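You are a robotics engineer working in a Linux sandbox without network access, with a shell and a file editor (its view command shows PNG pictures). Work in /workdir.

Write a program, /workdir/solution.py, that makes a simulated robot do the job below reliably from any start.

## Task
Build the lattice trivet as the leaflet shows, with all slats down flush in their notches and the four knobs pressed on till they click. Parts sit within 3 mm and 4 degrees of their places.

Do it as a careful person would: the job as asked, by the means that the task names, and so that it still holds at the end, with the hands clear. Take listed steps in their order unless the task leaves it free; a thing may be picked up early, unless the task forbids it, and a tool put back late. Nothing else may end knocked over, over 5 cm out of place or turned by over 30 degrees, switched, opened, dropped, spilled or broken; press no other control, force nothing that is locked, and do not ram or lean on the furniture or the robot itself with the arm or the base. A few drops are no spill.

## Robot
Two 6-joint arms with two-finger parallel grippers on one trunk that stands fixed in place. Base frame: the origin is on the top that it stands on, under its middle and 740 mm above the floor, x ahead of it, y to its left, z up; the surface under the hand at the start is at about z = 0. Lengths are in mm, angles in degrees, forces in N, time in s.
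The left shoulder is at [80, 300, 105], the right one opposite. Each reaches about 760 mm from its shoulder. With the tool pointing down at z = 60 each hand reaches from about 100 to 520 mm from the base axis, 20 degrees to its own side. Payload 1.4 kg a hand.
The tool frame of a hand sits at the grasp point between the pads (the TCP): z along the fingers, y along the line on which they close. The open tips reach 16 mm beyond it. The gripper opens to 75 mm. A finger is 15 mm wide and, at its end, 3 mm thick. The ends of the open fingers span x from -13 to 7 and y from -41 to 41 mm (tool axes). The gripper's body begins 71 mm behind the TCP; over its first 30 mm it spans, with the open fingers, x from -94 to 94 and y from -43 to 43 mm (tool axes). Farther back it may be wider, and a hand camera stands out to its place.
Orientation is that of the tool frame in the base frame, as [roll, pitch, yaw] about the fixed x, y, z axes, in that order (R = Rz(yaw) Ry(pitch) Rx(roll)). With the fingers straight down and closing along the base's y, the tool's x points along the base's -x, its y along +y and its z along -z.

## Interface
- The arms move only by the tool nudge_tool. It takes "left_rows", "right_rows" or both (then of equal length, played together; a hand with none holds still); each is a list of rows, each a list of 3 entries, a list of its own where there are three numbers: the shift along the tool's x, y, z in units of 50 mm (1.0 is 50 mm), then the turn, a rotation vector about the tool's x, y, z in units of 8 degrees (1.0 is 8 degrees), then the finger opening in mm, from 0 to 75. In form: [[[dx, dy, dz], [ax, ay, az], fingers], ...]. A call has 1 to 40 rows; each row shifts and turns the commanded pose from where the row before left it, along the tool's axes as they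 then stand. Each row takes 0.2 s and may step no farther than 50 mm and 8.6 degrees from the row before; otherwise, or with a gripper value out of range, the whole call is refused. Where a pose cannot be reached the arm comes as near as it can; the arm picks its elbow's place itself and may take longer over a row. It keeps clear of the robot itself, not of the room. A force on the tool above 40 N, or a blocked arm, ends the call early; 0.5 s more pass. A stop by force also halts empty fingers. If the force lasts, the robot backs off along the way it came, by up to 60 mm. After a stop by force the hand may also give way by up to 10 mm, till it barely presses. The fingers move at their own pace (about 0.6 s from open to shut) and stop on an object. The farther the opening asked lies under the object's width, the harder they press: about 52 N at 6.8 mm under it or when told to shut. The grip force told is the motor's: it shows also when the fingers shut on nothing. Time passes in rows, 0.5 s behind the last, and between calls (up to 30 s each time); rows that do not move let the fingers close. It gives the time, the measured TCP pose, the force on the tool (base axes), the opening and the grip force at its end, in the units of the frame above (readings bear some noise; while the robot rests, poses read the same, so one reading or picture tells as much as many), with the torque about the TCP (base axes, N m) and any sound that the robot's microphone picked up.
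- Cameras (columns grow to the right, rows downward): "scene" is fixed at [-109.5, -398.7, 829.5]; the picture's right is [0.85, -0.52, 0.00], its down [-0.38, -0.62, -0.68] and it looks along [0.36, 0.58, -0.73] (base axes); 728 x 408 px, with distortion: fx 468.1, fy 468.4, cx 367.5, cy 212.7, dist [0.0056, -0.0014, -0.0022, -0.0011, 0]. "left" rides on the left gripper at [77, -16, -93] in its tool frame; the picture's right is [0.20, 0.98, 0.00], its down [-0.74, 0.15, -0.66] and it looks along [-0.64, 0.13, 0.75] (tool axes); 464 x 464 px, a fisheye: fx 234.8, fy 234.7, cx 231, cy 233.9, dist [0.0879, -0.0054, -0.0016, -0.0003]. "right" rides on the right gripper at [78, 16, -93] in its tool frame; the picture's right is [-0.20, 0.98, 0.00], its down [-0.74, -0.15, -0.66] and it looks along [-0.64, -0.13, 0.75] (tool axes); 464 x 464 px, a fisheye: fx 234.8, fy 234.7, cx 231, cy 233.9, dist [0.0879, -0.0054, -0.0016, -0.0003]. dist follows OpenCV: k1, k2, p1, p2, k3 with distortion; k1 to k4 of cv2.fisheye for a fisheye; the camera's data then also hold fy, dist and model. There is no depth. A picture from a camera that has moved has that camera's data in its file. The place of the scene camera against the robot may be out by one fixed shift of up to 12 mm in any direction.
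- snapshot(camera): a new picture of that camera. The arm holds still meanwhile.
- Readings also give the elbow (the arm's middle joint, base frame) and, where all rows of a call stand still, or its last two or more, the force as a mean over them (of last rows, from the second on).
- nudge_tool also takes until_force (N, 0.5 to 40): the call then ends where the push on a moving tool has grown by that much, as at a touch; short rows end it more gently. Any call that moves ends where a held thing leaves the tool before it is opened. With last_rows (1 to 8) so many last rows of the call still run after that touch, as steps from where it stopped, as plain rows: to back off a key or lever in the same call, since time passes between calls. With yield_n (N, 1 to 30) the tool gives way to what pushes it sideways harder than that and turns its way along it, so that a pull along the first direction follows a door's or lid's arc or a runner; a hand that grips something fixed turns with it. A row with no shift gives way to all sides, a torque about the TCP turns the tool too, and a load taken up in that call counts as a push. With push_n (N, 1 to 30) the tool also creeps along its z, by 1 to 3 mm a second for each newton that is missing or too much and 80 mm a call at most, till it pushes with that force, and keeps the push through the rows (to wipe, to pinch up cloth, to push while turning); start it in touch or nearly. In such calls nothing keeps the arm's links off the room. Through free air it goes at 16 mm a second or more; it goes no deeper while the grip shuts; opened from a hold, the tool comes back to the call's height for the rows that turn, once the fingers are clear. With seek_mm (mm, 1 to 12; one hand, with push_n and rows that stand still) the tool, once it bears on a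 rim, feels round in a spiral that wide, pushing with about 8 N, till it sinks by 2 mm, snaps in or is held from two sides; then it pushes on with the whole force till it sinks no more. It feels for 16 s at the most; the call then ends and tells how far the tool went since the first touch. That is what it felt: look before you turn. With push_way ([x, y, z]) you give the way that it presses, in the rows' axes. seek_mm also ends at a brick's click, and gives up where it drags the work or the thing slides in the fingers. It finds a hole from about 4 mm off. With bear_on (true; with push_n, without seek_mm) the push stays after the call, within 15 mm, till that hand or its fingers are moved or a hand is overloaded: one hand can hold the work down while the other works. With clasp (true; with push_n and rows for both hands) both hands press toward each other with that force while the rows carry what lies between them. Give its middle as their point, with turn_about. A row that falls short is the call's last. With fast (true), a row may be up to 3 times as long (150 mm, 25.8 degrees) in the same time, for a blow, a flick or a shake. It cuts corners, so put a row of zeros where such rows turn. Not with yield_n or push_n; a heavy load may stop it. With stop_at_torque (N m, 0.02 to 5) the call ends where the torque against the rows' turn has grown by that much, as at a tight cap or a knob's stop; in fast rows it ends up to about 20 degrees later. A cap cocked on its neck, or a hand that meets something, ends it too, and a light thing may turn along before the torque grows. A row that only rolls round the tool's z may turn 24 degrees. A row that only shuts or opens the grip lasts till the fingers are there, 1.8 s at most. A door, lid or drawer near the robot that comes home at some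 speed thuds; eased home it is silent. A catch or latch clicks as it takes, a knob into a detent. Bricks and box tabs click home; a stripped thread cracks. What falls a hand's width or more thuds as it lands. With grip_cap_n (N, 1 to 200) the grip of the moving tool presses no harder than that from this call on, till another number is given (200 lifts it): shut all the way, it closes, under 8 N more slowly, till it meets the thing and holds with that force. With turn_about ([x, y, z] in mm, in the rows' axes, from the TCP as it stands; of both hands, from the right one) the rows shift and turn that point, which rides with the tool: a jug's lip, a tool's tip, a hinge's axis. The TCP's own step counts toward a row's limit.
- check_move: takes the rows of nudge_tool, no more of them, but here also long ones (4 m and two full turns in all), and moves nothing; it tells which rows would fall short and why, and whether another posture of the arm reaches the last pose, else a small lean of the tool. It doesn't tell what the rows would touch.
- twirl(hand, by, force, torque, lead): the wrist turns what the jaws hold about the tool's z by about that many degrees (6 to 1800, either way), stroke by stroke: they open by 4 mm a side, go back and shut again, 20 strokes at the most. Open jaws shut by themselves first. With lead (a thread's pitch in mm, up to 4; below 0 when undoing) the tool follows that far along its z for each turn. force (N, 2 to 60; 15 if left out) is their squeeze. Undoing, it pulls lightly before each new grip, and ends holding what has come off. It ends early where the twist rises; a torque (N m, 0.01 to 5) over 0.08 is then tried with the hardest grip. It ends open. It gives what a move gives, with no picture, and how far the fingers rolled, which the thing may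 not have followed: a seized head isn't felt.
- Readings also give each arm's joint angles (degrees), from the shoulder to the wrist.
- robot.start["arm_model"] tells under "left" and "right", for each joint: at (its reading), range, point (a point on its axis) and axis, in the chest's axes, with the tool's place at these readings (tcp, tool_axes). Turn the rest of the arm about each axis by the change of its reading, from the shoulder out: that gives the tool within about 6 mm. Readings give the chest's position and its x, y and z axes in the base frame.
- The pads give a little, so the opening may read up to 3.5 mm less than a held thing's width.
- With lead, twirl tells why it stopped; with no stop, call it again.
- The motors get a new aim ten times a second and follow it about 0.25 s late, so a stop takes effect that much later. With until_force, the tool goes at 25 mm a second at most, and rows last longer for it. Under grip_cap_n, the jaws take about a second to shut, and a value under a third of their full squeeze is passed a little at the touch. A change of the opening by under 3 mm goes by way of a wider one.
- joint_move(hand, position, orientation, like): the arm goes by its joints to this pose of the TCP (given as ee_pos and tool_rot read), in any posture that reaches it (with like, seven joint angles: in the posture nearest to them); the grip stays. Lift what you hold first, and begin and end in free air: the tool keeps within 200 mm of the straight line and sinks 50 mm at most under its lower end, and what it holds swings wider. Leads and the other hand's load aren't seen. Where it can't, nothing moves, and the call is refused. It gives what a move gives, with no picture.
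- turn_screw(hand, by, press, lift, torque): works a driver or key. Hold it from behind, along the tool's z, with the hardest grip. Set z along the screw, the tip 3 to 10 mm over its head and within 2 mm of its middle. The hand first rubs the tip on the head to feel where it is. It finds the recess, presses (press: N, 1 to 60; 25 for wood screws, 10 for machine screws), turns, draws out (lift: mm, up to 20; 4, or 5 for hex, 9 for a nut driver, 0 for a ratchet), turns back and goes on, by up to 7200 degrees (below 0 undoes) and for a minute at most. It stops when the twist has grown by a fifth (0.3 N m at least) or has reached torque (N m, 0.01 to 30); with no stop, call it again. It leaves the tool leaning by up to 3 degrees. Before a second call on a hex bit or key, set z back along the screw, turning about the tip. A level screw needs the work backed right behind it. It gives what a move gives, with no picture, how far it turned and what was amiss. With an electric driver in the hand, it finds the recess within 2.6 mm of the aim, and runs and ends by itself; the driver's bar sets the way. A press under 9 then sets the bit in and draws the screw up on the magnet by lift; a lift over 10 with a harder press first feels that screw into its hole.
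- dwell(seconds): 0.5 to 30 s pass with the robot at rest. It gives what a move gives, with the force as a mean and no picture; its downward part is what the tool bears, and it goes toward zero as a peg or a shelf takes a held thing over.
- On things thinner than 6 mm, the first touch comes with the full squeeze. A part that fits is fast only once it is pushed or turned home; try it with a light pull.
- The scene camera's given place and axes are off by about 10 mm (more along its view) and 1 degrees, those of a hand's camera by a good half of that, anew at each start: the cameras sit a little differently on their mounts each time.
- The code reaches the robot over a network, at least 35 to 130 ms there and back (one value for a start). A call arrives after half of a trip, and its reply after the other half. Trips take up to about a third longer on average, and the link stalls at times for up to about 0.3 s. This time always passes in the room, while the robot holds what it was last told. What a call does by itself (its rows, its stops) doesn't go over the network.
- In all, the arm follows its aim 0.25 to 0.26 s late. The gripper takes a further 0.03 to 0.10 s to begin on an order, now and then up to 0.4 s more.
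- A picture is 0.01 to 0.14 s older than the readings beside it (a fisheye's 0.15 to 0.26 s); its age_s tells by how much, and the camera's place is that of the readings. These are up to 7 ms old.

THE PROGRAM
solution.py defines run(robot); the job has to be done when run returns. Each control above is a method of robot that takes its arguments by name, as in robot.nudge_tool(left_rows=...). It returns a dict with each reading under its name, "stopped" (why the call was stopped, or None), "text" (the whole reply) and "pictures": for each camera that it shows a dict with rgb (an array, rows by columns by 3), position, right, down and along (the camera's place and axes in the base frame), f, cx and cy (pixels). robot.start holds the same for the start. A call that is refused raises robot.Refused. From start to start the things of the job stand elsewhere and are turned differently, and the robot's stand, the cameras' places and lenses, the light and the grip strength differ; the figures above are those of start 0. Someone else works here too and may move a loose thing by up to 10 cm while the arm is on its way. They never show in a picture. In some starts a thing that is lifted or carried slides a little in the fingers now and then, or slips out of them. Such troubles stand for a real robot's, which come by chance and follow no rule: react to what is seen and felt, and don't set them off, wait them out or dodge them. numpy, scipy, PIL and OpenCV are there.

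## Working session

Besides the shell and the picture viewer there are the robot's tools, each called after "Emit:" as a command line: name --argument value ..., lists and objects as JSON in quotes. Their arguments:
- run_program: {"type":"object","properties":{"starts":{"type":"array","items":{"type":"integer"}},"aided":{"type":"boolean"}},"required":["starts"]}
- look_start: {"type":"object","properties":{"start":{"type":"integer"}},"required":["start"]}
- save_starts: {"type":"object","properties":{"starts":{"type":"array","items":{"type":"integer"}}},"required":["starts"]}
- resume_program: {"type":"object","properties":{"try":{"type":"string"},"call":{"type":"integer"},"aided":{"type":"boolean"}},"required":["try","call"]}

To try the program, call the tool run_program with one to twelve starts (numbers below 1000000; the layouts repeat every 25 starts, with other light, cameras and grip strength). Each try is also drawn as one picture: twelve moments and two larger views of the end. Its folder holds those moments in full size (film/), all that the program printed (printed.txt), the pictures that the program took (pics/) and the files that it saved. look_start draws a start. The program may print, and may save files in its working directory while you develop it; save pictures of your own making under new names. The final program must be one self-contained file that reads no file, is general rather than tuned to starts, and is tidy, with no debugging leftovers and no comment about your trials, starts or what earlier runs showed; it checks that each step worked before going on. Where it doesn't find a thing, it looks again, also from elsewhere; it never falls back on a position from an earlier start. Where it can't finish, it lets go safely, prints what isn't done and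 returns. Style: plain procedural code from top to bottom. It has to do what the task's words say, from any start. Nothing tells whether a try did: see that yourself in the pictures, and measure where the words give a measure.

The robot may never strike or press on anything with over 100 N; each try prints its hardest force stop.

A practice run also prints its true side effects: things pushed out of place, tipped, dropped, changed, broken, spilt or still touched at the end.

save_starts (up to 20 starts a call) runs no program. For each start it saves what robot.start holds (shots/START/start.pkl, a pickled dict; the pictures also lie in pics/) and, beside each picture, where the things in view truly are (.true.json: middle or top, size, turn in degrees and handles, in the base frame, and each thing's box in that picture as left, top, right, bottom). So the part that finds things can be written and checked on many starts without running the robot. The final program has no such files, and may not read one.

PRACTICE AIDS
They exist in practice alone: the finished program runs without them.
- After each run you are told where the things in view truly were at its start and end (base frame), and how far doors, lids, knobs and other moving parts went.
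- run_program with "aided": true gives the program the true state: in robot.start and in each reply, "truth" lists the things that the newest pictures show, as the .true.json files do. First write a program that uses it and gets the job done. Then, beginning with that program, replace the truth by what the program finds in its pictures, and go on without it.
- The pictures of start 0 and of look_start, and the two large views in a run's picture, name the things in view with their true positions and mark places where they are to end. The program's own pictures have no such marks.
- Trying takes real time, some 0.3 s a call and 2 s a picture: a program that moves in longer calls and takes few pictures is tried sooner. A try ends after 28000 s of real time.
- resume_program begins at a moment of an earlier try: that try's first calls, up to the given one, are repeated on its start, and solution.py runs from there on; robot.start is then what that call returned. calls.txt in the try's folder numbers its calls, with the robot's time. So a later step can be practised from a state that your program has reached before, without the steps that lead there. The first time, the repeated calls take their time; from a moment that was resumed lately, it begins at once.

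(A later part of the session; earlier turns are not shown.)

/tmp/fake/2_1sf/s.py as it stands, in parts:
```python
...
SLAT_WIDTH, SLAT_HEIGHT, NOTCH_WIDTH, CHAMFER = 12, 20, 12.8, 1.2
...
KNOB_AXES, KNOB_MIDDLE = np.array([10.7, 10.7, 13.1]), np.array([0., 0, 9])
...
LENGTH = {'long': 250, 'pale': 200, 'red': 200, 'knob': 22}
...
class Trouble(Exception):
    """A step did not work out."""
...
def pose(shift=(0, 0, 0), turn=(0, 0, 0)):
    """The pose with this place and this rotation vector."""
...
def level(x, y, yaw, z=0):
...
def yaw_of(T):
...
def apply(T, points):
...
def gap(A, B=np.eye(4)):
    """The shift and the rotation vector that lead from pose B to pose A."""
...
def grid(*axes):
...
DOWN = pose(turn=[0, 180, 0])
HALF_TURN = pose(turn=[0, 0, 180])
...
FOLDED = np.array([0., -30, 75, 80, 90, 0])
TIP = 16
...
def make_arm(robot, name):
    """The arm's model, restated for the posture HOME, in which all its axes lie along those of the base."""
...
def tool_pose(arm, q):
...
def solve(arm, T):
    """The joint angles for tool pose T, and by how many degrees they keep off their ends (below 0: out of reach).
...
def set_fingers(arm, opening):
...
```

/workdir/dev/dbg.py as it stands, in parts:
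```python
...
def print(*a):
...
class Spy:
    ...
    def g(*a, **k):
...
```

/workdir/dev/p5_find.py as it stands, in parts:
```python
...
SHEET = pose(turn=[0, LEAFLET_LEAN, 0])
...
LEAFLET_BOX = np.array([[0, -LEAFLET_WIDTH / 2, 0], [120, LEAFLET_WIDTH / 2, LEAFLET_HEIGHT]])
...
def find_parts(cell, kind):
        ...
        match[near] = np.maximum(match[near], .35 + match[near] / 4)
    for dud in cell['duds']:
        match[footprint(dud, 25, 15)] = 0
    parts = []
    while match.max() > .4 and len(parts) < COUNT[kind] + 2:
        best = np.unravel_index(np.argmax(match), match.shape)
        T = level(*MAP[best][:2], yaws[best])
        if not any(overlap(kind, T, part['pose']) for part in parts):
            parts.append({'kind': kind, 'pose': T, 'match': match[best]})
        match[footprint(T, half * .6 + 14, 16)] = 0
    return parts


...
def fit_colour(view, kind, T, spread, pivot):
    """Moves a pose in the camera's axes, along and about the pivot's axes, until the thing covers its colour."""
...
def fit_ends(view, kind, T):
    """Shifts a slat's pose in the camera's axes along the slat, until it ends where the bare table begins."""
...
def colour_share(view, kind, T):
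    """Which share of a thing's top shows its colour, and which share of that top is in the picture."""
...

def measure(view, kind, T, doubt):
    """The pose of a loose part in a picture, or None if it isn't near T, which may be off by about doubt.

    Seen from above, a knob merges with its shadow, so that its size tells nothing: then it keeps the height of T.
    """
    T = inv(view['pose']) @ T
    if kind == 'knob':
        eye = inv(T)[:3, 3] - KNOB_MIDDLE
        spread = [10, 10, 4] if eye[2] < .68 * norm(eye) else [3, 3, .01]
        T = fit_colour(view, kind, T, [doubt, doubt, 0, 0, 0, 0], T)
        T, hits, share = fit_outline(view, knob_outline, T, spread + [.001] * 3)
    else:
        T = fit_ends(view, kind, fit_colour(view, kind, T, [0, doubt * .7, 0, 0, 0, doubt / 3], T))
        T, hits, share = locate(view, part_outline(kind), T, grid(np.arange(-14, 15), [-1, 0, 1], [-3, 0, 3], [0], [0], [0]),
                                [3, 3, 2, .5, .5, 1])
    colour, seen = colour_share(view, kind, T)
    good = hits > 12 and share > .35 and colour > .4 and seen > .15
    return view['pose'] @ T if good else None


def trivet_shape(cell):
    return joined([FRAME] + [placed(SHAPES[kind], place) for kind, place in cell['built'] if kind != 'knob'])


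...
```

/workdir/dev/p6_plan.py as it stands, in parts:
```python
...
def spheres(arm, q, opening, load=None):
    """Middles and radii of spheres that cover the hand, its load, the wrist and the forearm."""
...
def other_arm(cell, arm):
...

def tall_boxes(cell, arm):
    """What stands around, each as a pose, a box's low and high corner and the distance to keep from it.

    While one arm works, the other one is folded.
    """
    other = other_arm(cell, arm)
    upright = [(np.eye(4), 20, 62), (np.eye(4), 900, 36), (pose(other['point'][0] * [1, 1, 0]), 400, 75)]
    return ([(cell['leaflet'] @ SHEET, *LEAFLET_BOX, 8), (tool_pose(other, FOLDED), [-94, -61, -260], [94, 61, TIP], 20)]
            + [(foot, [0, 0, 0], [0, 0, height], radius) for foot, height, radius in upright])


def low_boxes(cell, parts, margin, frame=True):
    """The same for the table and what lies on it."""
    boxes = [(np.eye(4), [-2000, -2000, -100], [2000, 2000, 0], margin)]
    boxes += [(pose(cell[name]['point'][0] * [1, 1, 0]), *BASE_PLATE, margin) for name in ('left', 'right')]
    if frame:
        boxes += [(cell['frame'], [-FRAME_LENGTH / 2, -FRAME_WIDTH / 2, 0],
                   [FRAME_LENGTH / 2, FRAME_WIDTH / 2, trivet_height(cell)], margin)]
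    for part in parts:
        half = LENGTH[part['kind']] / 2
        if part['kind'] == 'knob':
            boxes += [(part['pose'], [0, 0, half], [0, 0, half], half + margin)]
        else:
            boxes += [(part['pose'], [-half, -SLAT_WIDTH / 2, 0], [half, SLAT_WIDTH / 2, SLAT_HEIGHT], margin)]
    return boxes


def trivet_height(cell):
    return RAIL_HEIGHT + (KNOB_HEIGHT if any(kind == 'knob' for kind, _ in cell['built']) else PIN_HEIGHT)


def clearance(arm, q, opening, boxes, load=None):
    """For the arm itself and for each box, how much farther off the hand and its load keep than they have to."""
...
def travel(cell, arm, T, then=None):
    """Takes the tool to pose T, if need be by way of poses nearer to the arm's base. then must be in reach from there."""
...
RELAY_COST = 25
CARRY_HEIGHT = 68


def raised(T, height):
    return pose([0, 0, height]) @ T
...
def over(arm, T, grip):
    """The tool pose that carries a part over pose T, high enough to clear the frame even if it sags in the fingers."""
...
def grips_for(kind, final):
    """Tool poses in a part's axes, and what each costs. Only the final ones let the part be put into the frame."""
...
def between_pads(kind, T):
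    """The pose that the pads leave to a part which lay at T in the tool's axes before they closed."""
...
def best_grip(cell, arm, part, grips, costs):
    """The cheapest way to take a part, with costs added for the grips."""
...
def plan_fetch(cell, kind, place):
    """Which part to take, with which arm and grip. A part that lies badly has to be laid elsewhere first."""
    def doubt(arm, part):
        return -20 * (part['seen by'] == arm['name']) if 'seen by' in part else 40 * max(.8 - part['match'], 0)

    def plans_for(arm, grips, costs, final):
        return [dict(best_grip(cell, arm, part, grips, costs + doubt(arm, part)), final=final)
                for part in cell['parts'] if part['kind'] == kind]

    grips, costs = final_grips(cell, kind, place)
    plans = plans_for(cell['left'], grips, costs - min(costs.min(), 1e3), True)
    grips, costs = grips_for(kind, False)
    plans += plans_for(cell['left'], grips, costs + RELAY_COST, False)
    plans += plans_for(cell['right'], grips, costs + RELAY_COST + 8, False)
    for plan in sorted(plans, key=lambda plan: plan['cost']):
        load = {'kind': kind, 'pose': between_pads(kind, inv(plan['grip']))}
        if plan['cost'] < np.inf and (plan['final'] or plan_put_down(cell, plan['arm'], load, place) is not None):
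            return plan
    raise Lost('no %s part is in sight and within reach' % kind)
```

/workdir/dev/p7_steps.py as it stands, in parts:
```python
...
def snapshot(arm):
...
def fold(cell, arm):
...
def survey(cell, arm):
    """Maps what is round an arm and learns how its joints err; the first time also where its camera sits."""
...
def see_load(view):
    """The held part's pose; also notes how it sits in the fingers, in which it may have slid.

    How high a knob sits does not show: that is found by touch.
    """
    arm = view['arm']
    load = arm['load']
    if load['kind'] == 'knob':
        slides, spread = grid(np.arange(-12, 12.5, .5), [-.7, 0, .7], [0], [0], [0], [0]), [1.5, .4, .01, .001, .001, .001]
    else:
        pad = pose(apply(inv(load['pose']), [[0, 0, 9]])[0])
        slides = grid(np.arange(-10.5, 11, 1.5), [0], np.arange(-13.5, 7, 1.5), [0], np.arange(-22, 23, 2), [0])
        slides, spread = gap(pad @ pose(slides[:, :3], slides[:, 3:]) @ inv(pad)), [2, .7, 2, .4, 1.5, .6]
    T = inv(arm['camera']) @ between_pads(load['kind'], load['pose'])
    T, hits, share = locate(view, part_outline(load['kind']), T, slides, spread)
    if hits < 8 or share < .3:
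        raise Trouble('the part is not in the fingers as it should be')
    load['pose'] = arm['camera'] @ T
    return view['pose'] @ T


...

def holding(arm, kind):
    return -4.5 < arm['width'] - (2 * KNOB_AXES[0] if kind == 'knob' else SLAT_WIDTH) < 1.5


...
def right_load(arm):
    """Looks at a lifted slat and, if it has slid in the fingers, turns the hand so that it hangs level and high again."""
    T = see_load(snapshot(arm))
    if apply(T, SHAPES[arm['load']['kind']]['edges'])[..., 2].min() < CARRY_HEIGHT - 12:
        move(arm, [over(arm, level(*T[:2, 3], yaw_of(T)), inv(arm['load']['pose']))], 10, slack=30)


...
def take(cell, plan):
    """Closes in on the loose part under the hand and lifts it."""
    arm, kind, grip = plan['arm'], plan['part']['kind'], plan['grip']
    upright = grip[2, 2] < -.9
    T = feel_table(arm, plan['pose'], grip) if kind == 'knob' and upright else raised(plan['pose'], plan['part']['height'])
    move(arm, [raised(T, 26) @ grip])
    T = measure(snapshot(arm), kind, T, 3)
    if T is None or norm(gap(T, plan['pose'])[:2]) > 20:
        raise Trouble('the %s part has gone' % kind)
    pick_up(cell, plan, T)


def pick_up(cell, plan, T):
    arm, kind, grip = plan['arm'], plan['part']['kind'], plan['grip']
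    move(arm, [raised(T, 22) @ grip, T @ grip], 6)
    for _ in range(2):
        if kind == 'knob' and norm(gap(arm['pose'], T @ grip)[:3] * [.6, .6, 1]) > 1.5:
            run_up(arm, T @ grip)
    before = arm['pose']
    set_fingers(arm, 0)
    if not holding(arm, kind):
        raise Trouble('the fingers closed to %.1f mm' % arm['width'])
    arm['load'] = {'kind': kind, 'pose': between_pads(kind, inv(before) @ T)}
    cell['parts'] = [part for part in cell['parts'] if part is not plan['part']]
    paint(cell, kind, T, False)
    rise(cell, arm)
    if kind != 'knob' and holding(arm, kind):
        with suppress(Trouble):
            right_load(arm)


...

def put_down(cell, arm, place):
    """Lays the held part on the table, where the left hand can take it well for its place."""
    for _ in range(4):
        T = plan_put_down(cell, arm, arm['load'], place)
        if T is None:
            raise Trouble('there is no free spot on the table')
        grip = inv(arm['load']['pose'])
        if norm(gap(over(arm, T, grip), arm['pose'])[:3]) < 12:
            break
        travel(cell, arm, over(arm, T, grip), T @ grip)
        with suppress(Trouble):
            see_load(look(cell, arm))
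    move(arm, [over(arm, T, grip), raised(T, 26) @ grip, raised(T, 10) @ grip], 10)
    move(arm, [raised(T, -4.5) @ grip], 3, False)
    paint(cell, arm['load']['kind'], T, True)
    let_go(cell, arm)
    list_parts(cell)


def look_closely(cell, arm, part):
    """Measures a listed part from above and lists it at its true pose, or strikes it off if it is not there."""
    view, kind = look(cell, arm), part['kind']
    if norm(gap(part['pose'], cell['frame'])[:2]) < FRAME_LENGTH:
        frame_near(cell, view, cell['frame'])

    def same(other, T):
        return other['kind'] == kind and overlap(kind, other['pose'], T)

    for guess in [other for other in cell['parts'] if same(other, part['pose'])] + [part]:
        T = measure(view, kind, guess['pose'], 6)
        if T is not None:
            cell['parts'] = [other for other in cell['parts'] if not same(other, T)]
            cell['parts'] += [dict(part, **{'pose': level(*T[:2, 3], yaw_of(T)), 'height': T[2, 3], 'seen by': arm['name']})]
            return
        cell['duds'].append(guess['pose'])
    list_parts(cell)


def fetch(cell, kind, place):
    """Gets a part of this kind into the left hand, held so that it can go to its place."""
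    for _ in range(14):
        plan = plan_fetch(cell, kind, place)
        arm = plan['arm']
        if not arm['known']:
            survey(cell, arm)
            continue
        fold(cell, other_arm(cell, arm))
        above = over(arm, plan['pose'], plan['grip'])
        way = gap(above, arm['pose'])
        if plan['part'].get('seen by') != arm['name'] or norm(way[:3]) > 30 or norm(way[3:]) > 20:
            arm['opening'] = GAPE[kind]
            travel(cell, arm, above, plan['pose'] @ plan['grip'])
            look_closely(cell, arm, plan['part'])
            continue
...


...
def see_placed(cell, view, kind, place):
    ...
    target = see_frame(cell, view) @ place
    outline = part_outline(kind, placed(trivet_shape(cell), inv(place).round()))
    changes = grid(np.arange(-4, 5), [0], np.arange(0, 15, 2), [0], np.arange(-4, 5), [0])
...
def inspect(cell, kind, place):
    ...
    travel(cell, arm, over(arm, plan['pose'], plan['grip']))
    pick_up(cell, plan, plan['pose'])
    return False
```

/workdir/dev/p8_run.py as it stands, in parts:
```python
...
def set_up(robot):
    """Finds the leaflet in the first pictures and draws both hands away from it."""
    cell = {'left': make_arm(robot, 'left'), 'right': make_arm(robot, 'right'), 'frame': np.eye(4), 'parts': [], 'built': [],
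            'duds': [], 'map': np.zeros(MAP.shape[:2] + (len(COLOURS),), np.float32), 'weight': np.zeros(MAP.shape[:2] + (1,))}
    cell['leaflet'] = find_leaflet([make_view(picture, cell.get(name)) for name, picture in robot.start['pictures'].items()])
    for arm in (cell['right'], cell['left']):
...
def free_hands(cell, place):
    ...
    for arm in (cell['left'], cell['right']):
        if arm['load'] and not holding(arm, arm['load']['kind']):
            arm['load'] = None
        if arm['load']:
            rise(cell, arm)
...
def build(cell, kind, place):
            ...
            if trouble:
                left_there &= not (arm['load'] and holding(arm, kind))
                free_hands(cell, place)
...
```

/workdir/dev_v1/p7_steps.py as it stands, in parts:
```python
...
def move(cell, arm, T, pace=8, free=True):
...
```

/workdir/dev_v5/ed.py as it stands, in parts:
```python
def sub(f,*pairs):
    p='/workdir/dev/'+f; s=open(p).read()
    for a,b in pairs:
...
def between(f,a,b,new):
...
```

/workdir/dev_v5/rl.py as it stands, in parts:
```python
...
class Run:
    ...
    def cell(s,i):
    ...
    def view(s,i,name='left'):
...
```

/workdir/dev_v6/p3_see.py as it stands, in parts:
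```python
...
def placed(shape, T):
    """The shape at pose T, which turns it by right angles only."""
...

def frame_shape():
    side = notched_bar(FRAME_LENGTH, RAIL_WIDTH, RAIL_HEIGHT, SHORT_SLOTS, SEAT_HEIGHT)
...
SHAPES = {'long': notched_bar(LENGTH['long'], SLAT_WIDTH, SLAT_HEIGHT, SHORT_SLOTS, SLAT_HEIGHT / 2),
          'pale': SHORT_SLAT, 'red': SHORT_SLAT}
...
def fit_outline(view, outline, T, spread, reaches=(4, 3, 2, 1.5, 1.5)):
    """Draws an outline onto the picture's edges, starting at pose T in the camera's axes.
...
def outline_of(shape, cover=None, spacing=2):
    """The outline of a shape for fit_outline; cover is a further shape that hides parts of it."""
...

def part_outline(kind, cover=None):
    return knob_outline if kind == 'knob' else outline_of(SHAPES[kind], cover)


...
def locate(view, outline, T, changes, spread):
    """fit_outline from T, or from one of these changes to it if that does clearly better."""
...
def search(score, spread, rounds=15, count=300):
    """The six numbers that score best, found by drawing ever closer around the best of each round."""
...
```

```bash
cd /workdir; export OMP_NUM_THREADS=1 OPENBLAS_NUM_THREADS=1; rm -rf dev_v7; mkdir dev_v7; cp dev/p[0-9]_*.py dev/dbg.py dev_v7/
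python3 - <<'E'
import sys; sys.path.insert(0,'/workdir/dev')
from ed import *
sub('p3_see.py',('''def part_outline(kind, cover=None):
    return knob_outline if kind == 'knob' else outline_of(SHAPES[kind], cover)
''','''def part_outline(kind, roll=0, cover=None):
    return knob_outline if kind == 'knob' else outline_of(placed(SHAPES[kind], lying(roll)), cover)
'''),('''def frame_shape():''','''def lying(roll):
    """Where a slat that has fallen over by this roll truly is, from the pose that it would have standing there."""
    middle = (SLAT_WIDTH if roll % 180 else SLAT_HEIGHT) / 2
    return (pose([0, 0, middle], [roll, 0, 0]) @ pose([0, 0, -SLAT_HEIGHT / 2])).round()


def frame_shape():'''))
between('p5_find.py','def measure','def trivet_shape','''def measure(view, kind, T, doubt, rolls):
    """A loose part as a picture shows it, or None if it isn't near T, which may be off by about doubt.

    Of the rolls by which a slat may have fallen over, the one holds whose outline fits best.
    Seen from above, a knob merges with its shadow, so that its size tells nothing: then it keeps the height of T.
    """
    def merit(roll):
        _, hits, share = fits[roll]
        return hits * (1.3 - .3 / max(share, .01)) - 10 * (roll != 0)

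    T = inv(view['pose']) @ T
    if kind == 'knob':
        eye = inv(T)[:3, 3] - KNOB_MIDDLE
        spread = [10, 10, 4] if eye[2] < .68 * norm(eye) else [3, 3, .01]
        T = fit_colour(view, kind, T, [doubt, doubt, 0, 0, 0, 0], T)
        fits = {0: fit_outline(view, knob_outline, T, spread + [.001] * 3)}
    else:
        T = fit_ends(view, kind, fit_colour(view, kind, T, [0, doubt * .7, 0, 0, 0, doubt / 3], T))
        changes = grid(np.arange(-14, 15), np.arange(-3, 4), [-3, 0, 3], [0], [0], [0])
        fits = {roll: locate(view, part_outline(kind, roll), T, changes, [3, 3, 2, .5, .5, 1]) for roll in rolls}
    roll = max(fits, key=merit)
    T, hits, share = fits[roll]
    colour, seen = colour_share(view, kind, T)
    good = hits > 12 and share > .35 and colour > .4 and seen > .15
    return {'kind': kind, 'pose': view['pose'] @ T, 'roll': roll} if good else None


''')
sub('p5_find.py',("parts.append({'kind': kind, 'pose': T, 'match': match[best]})","parts.append({'kind': kind, 'pose': T, 'roll': 0, 'match': match[best]})"))
between('p6_plan.py','def tall_boxes','def low_boxes','''def tall_boxes(cell, arm):
    """What stands around, each as a pose, a box's low and high corner and the distance to keep from it.

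    While one arm works, the other one is folded, unless it holds out a slat.
    """
    other = other_arm(cell, arm)
    hand = tool_pose(other, other['goal'] if other['load'] else FOLDED)
    upright = [(np.eye(4), 20, 62), (np.eye(4), 900, 36), (pose(other['point'][0] * [1, 1, 0]), 400, 75)]
    boxes = [(cell['leaflet'] @ SHEET, *LEAFLET_BOX, 8), (hand, [-94, -61, -260], [94, 61, TIP], 20)]
    boxes += [(foot, [0, 0, 0], [0, 0, height], radius) for foot, height, radius in upright]
    return boxes + [part_box(other['load']['kind'], hand @ other['load']['pose'], 8)] if other['load'] else boxes


def part_box(kind, T, margin):
    half = LENGTH[kind] / 2
    if kind == 'knob':
        return T, [0, 0, half], [0, 0, half], half + margin
    return T, [-half, -SLAT_WIDTH / 2, 0], [half, SLAT_WIDTH / 2, SLAT_HEIGHT], margin


''')
between('p6_plan.py','    for part in parts:\n        half','def trivet_height','''    return boxes + [part_box(part['kind'], part['pose'], margin) for part in parts]


''')
sub('p6_plan.py',('''    """Which part to take, with which arm and grip. A part that lies badly has to be laid elsewhere first."""
    def doubt(arm, part):
        return -20 * (part['seen by'] == arm['name']) if 'seen by' in part else 40 * max(.8 - part['match'], 0)

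    def plans_for(arm, grips, costs, final):
        return [dict(best_grip(cell, arm, part, grips, costs + doubt(arm, part)), final=final)
                for part in cell['parts'] if part['kind'] == kind]
''','''    """Which part to take, with which arm and grip.

    A part that lies badly has to be laid elsewhere first. A fallen slat is taken at one end, to be handed over.
    """
    def bias(arm, part, grips):
        if 'seen by' not in part:
            return 40 * max(.8 - part['match'], 0)
        return -20 * (part['seen by'] == arm['name']) - abs(grips[:, 0, 3]) * (part['roll'] != 0) / 2

    def plans_for(arm, grips, costs, final):
        return [dict(best_grip(cell, arm, part, grips, costs + bias(arm, part, grips)), final=final)
                for part in cell['parts'] if part['kind'] == kind and not (final and part['roll'])]
'''),("CARRY_HEIGHT = 68\n","CARRY_HEIGHT = 68\nMEETING_POINT = np.array([270., 0, 170])\nDRAWN_BACK = pose([0, 0, -55])\n"))
open('/workdir/dev/p6_plan.py','a').write('''

def plan_hand_over(cell, giver):
    """Tool poses at which the other hand takes the held slat from its true top, and how the slat then sits in that hand.

    Both hands get as much room as can be.
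    """
    def tools(draws):
        gives = pose(MEETING_POINT + draws[..., :3], draws[..., 3:]) @ DOWN
        return gives, gives @ slat @ grip

    def room(draws, _):
        rooms, covers = [], []
        for arm, T in zip((giver, other_arm(cell, giver)), tools(draws)):
            q, spare = solve(arm, np.array([T, T @ DRAWN_BACK]))
            boxes = tall_boxes(dict(cell, **{giver['name']: dict(giver, load=None)}), arm) + low_boxes(cell, [], 20)
            rooms += [2 * spare.min(0), clearance(arm, q, 50, boxes, arm['load']).min((0, -1))]
            covers.append(spheres(arm, q[0], 50))
        (a, a_radii), (b, b_radii) = covers
        return np.min([*rooms, (norm(a[:, :, None] - b[:, None], axis=-1) - a_radii[:, None] - b_radii).min((1, 2))], 0)

    load, plans = giver['load'], []
    for turn in (np.eye(4), HALF_TURN):
        slat = load['pose'] @ lying(load['roll']) @ turn
        free_end = np.copysign(LENGTH[load['kind']] / 2 - 22, -inv(slat)[0, 3])
        grip = pose([free_end, 0, SLAT_HEIGHT]) @ DOWN
        best = search(room, [40, 40, 30, 50, 50, 70], 12)
        plans.append((room(best[None], 1)[0], *tools(best), inv(grip)))
    space, *plan = max(plans, key=lambda plan: plan[0])
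    if space < 5:
        raise Trouble('there is no room to hand the slat over')
    return plan
''')
sub('p7_steps.py',
("locate(view, part_outline(load['kind']), T, slides, spread)","locate(view, part_outline(load['kind'], load['roll']), T, slides, spread)"),
('''def holding(arm, kind):
    return -4.5 < arm['width'] - (2 * KNOB_AXES[0] if kind == 'knob' else SLAT_WIDTH) < 1.5
''','''def holding(arm):
    """Whether the fingers are as far apart as their load is thick."""
    load = arm['load']
    if not load:
        return False
    thickness = 2 * KNOB_AXES[0] if load['kind'] == 'knob' else SLAT_HEIGHT if load['roll'] % 180 else SLAT_WIDTH
    return -4.5 < arm['width'] - thickness < 1.5
'''),
('''    T = see_load(snapshot(arm))
    if apply(T, SHAPES''','''    T = see_load(snapshot(arm))
    if apply(T, SHAPES'''),
('''    arm, kind, grip = plan['arm'], plan['part']['kind'], plan['grip']
    upright =''','''    arm, kind, roll, grip = plan['arm'], plan['part']['kind'], plan['part']['roll'], plan['grip']
    upright ='''),
('''    T = measure(snapshot(arm), kind, T, 3)
    if T is None or norm(gap(T, plan['pose'])[:2]) > 20:
        raise Trouble('the %s part has gone' % kind)
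    pick_up(cell, plan, T)


def pick_up(cell, plan, T):
    arm, kind, grip = plan['arm'], plan['part']['kind'], plan['grip']
''','''    part = measure(snapshot(arm), kind, T, 3, {roll, -roll % 360})
    if part is None or norm(gap(part['pose'], plan['pose'])[:2]) > 20:
        raise Trouble('the %s part has gone' % kind)
    pick_up(cell, plan, part)


def pick_up(cell, plan, part):
    arm, kind, grip, T = plan['arm'], part['kind'], plan['grip'], part['pose']
'''),
('''    if not holding(arm, kind):
        raise Trouble('the fingers closed to %.1f mm' % arm['width'])
    arm['load'] = {'kind': kind, 'pose': between_pads(kind, inv(before) @ T)}
    cell['parts'] = [part for part in cell['parts'] if part is not plan['part']]
''','''    arm['load'] = dict(part, pose=between_pads(kind, inv(before) @ T))
    if not holding(arm):
        raise Trouble('the fingers closed to %.1f mm' % arm['width'])
    cell['parts'] = [other for other in cell['parts'] if other is not plan['part']]
'''),
("if kind != 'knob' and holding(arm, kind):","if kind != 'knob' and holding(arm):"),
('''def look_closely(''','''def hand_over(cell, giver):
    """The other hand takes a slat that was lying on its side or its back, so that it can be put down upright."""
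    taker, load = other_arm(cell, giver), giver['load']
    gives, takes, held = plan_hand_over(cell, giver)
    travel(cell, giver, gives)
    takes = giver['pose'] @ inv(gives) @ takes
    taker['opening'] = 50
    try:
        travel(cell, taker, takes @ DRAWN_BACK, takes)
        move(taker, [takes], 6)
        set_fingers(taker, 0)
        if not holding(dict(taker, load=dict(load, roll=0))):
            raise Trouble('the other hand did not get hold of the slat')
        giver['load'], taker['load'] = None, dict(load, roll=0, pose=held)
    finally:
        empty = taker if giver['load'] else giver
        set_fingers(empty, 50)
        move(empty, [tool_pose(empty, empty['goal']) @ DRAWN_BACK], slack=30)
        fold(cell, empty)
    return taker


def look_closely('''),
('''        T = measure(view, kind, guess['pose'], 6)
        if T is not None:
            cell['parts'] = [other for other in cell['parts'] if not same(other, T)]
            cell['parts'] += [dict(part, **{'pose': level(*T[:2, 3], yaw_of(T)), 'height': T[2, 3], 'seen by': arm['name']})]
            return
''','''        seen = measure(view, kind, guess['pose'], 6, [0, 90, 180, 270] if kind in cell['fallen'] else [0])
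        if seen:
            T = seen['pose']
            seen.update({'pose': level(*T[:2, 3], yaw_of(T)), 'height': T[2, 3], 'seen by': arm['name']})
            cell['parts'] = [other for other in cell['parts'] if not same(other, T)] + [seen]
            return
'''),
('''        arm = plan['arm']
        if not arm['known']:
            survey(cell, arm)
            continue
''','''        arm, fallen = plan['arm'], plan['part']['roll'] != 0
        if not cell['right']['known'] and (arm is cell['right'] or fallen):
            survey(cell, cell['right'])
            continue
'''),
('''            return
        put_down(cell, arm, place)
    raise''','''            return
        put_down(cell, hand_over(cell, arm) if fallen else arm, place)
    raise'''),
("part_outline(kind, placed(trivet_shape(cell), inv(place).round()))","part_outline(kind, cover=placed(trivet_shape(cell), inv(place).round()))"),
("pick_up(cell, plan, plan['pose'])","pick_up(cell, plan, {'kind': kind, 'pose': plan['pose'], 'roll': 0})"),
)
sub('p8_run.py',("""        if arm['load'] and not holding(arm, arm['load']['kind']):
            arm['load'] = None
""","""        if arm['load'] and not holding(arm):
            cell['fallen'].add(arm['load']['kind'])
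            arm['load'] = None
"""),("left_there &= not (arm['load'] and holding(arm, kind))","left_there &= not holding(arm)"),
("""'frame': np.eye(4), 'parts': [], 'built': [],
            'duds': [], 'map'""","""'frame': np.eye(4),
            'parts': [], 'built': [], 'duds': [], 'fallen': set(),
            'map'"""))
E
cat > /tmp/t56.py <<'E'
exec(open('dev/env.py').read())
LAY=pickle.load(open('dev/lay.pkl','rb')); rg=np.random.default_rng(int(sys.argv[1]))
for n in rg.permutation(25)[:12]:
    class R: start=pickle.load(open('shots/%d/start.pkl'%n,'rb'))
    L=LAY[n]; cell={'left':make_arm(R,'left'),'right':make_arm(R,'right'),'frame':L['frame'],'leaflet':L['leaflet'],'parts':[],'built':[]}
    for a in('left','right'): cell[a]['goal']=FOLDED
    kind=rg.choice(['long','red']); roll=rg.choice([90,180,270]); name=rg.choice(['left','right']); g,c=grips_for(kind,False); i=np.argmin(c-abs(g[:,0,3])*.5*(rg.random()<.7)+rg.normal(0,6,len(c)))
    giver=cell[name]; giver['load']={'kind':kind,'roll':roll,'pose':between_pads(kind,inv(g[i]))}; t=time.time()
    try:
        a,b,h=plan_hand_over(cell,giver); qa,sa=solve(giver,a); qb,sb=solve(other_arm(cell,giver),b)
        print(n,kind,roll,name,g[i][0,3].round(),'give',a[:3,3].round(),a[:3,2].round(1),'take',b[:3,3].round(),b[:3,2].round(1),'spare %.0f %.0f'%(sa,sb),qa.round(),qb.round(),'%.1fs'%(time.time()-t))
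    except Trouble as e: print(n,kind,roll,name,g[i][0,3].round(),e)
E
python3 /tmp/t56.py 0 > /tmp/o0 & python3 /tmp/t56.py 1; wait; cat /tmp/o0
```

```text
1 red 90 left -82.0 give [ 222. -252.   96.] [-0.5 -0.8 -0.4] take [ 312. -358.  179.] [ 0.6  0.  -0.8] spare 22 37 [60. 50. 61. 24. 38. 19.] [-28. -26. 120.  51.  70.  13.] 5.7s
20 red 90 left 78.0 give [ 178. -149.  115.] [-0.6 -0.5 -0.6] take [ 35. -95. 154.] [ 0.1  0.7 -0.7] spare 30 36 [57. 40. 70. 58. 41. 40.] [129. -41. 136.  52. 123. -28.] 5.8s
7 long 180 right -102.0 give [196.   5. 246.] [-0.   1.  -0.1] take [131.  39. 439.] [ 0.  -1.   0.1] spare 36 45 [ 50. -36. 138.  -2.  50. -25.] [ 60. -43. 106.  22.  62. -16.] 5.9s
21 long 90 right -21.0 give [207.  79. 144.] [ 0.1  0.7 -0.7] take [ 86. 108. 143.] [-0.1 -0.7 -0.7] spare 20 27 [ 73.  -9. 127.  14.  85. -98.] [ 95. -60. 144.  54.  90. -90.] 6.0s
17 red 90 right 79.0 give [159. -63. 155.] [ 0.1  0.7 -0.7] take [314. -52. 125.] [-0.2 -0.7 -0.7] spare 27 40 [ 75. -47. 143.  37.  86. -91.] [37. 25. 87. 48. 51. 45.] 6.1s
15 long 180 right 99.0 give [206. -56. 335.] [0.2 1.  0.2] take [173.  52. 166.] [-0.2 -0.9 -0.4] spare 31 31 [ 30. -47. 143. -25.  41.  30.] [ 37. -28. 135.  31.  33. -26.] 5.4s
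23 long 270 right 98.0 give [ 365. -155.  312.] [ 0.8  0.5 -0.3] take [279. -44. 167.] [ 0.2 -0.7 -0.6] spare 58 63 [ 12. -30. 115.  23.  71.  35.] [ 50.  -3. 110.  24.  73.   4.] 5.7s
16 long 270 left 97.0 there is no room to hand the slat over
24 red 270 left -83.0 give [ 318. -139.  110.] [ 1.  -0.3 -0.1] take [ 294. -293.   66.] [-0.   0.3 -0.9] spare 23 22 [ 79.  39. 108. -41. 151. -94.] [-21.   0. 124.  65.  73.  81.] 5.4s
11 red 90 right -83.0 give [259. -98. 180.] [ 0.6  0.4 -0.7] take [155.  13. 126.] [-0.3 -0.7 -0.7] spare 27 45 [ 66. -35. 135.  38. 110. -91.] [ 49.  -8. 123.  39.  48.  11.] 5.4s
2 long 90 right 98.0 give [199.  26. 135.] [ 0.2  0.5 -0.9] take [400.   8. 136.] [-0.1 -0.9 -0.5] spare 23 29 [ 76.  -9. 119.  40.  94. -95.] [21. 32. 82. 45. 32. 22.] 5.3s
22 long 180 right -102.0 give [196. -65. 232.] [ 0.1  0.9 -0.4] take [139.  17. 413.] [-0.1 -1.   0.3] spare 43 42 [ 42. -44. 132.  29.  51. -36.] [ 55. -46. 129. -15.  52.  -4.] 5.3s
19 long 180 left -102.0 give [ 423. -234.  185.] [-0.4 -0.9  0.1] take [ 326. -169.  355.] [ 0.5  0.9 -0.2] spare 16 29 [ 42.  60.  61. -58.  18.  -8.] [  2. -32. 107.  37.  32. -54.] 6.1s
4 long 270 left -103.0 there is no room to hand the slat over
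10 long 270 right 97.0 give [381. -70. 303.] [ 0.7  0.6 -0.4] take [249.  14. 177.] [ 0.2 -0.7 -0.6] spare 62 56 [ 28. -16. 104.  26.  81.  40.] [ 44. -15. 119.  30.  68.  15.] 6.6s
11 red 180 left -84.0 there is no room to hand the slat over
24 long 270 right -99.0 give [266. -24. 154.] [ 0.5  0.6 -0.6] take [337.  22. 339.] [ 0.7 -0.7 -0.1] spare 49 63 [ 52. -19. 126.  22.  91.  12.] [ 41. -23. 111.   9.  85.  19.] 6.0s
2 red 90 right 37.0 give [184. -47. 135.] [ 0.2  0.5 -0.8] take [298. -74. 135.] [-0.3 -0.8 -0.6] spare 30 37 [ 74. -30. 134.  40.  92. -87.] [39. 26. 88. 41. 40. 28.] 5.7s
23 long 90 left 55.0 give [ 197. -160.   99.] [-0.6 -0.6 -0.5] take [  56. -105.  147.] [ 0.1  0.6 -0.8] spare 31 34 [55. 45. 70. 52. 34. 41.] [115. -46. 136.  54. 109. -37.] 5.9s
6 red 180 left -2.0 give [ 409. -203.  224.] [-0.5 -0.9  0.1] take [ 382. -199.  302.] [ 0.5  0.9 -0.1] spare 10 21 [ 40.  51.  63. -45.  12.   2.] [ -7. -23. 116.  18.  24. -38.] 5.5s
16 red 90 right -83.0 give [258. -71. 165.] [ 0.6  0.4 -0.7] take [151.  36. 109.] [-0.3 -0.7 -0.6] spare 28 44 [ 69. -28. 134.  33. 111. -90.] [ 45. -12. 131.  36.  46.   9.] 5.9s
22 long 270 left 99.0 there is no room to hand the slat over
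3 red 270 right 79.0 give [347. -82. 264.] [ 0.7  0.6 -0.4] take [271.   4. 155.] [ 0.3 -0.7 -0.7] spare 57 55 [ 25. -24. 118.  20.  73.  38.] [ 47. -11. 119.  25.  74.   5.] 5.8s
21 long 180 left -103.0 give [ 407. -152.  261.] [-0.4 -0.9 -0.1] take [ 578. -264.  297.] [0.4 0.9 0.1] spare 10 12 [35. 52. 45.  7. 13. 66.] [-13.  20. 106. -51.  14. -86.] 5.4s
```

```bash
cd /workdir; ls; ls dev; wc -l dev/p*.py; diff -rq dev dev_v7 | head -20
```

```text
dev
dev_v1
dev_v2
dev_v3
dev_v4
dev_v5
dev_v6
dev_v7
pics
runs
shots
solution.py
start0
X0.pkl
a.png
a0.png
a22.png
a5.png
b.png
base0.py
base1.py
build.py
cal.pkl
cal2.pkl
crop.py
dbg.py
ed.py
env.py
fake.py
fit0.pkl
lay.pkl
lay.py
lg.sh
maps.py
mont.py
o1.txt
o2.txt
p1_geom.py
p2_arm.py
p3_see.py
p4_move.py
p5_find.py
p6_plan.py
p7_steps.py
p8_run.py
plot.py
rl.py
show.py
sm.py
t1.py
t10.py
t11.py
t12.py
t13.py
t14.py
t15.py
t16.py
t17.py
t18.py
t19.py
t2.py
t20.py
t21.py
t22.py
t23.py
t24.py
t25.py
t26.py
t27.py
t28.py
t29.py
t3.py
t30.py
t31.py
t32.py
t33.py
t34.py
t35.py
t36.py
t37.py
t38.py
t39.py
t4.py
t40.py
t41.py
t42.py
t43.py
t44.py
t45.py
t46.py
t5.py
t6.py
t7.py
t8.py
t9.py
tk.py
tour0.pkl
tour22.pkl
tour5.pkl
v0.py
x_all.py
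x_all_015.py
x_none.py
x_one.py
x_scan.py
x_scan2.py
x_survey.py
zoom.py
   85 dev/p1_geom.py
  138 dev/p2_arm.py
  276 dev/p3_see.py
  108 dev/p4_move.py
  310 dev/p5_find.py
  289 dev/p6_plan.py
  450 dev/p7_steps.py
   96 dev/p8_run.py
   17 dev/plot.py
 1769 total
Only in dev: NOTES.md
Only in dev: X0.pkl
Only in dev: a.png
Only in dev: a0.png
Only in dev: a22.png
Only in dev: a5.png
Only in dev: b.png
Only in dev: base0.py
Only in dev: base1.py
Only in dev: build.py
Only in dev: cal.pkl
Only in dev: cal2.pkl
Only in dev: crop.py
Only in dev: ed.py
Only in dev: env.py
Only in dev: fake.py
Only in dev: fit0.pkl
Only in dev: lay.pkl
Only in dev: lay.py
Only in dev: lg.sh
```

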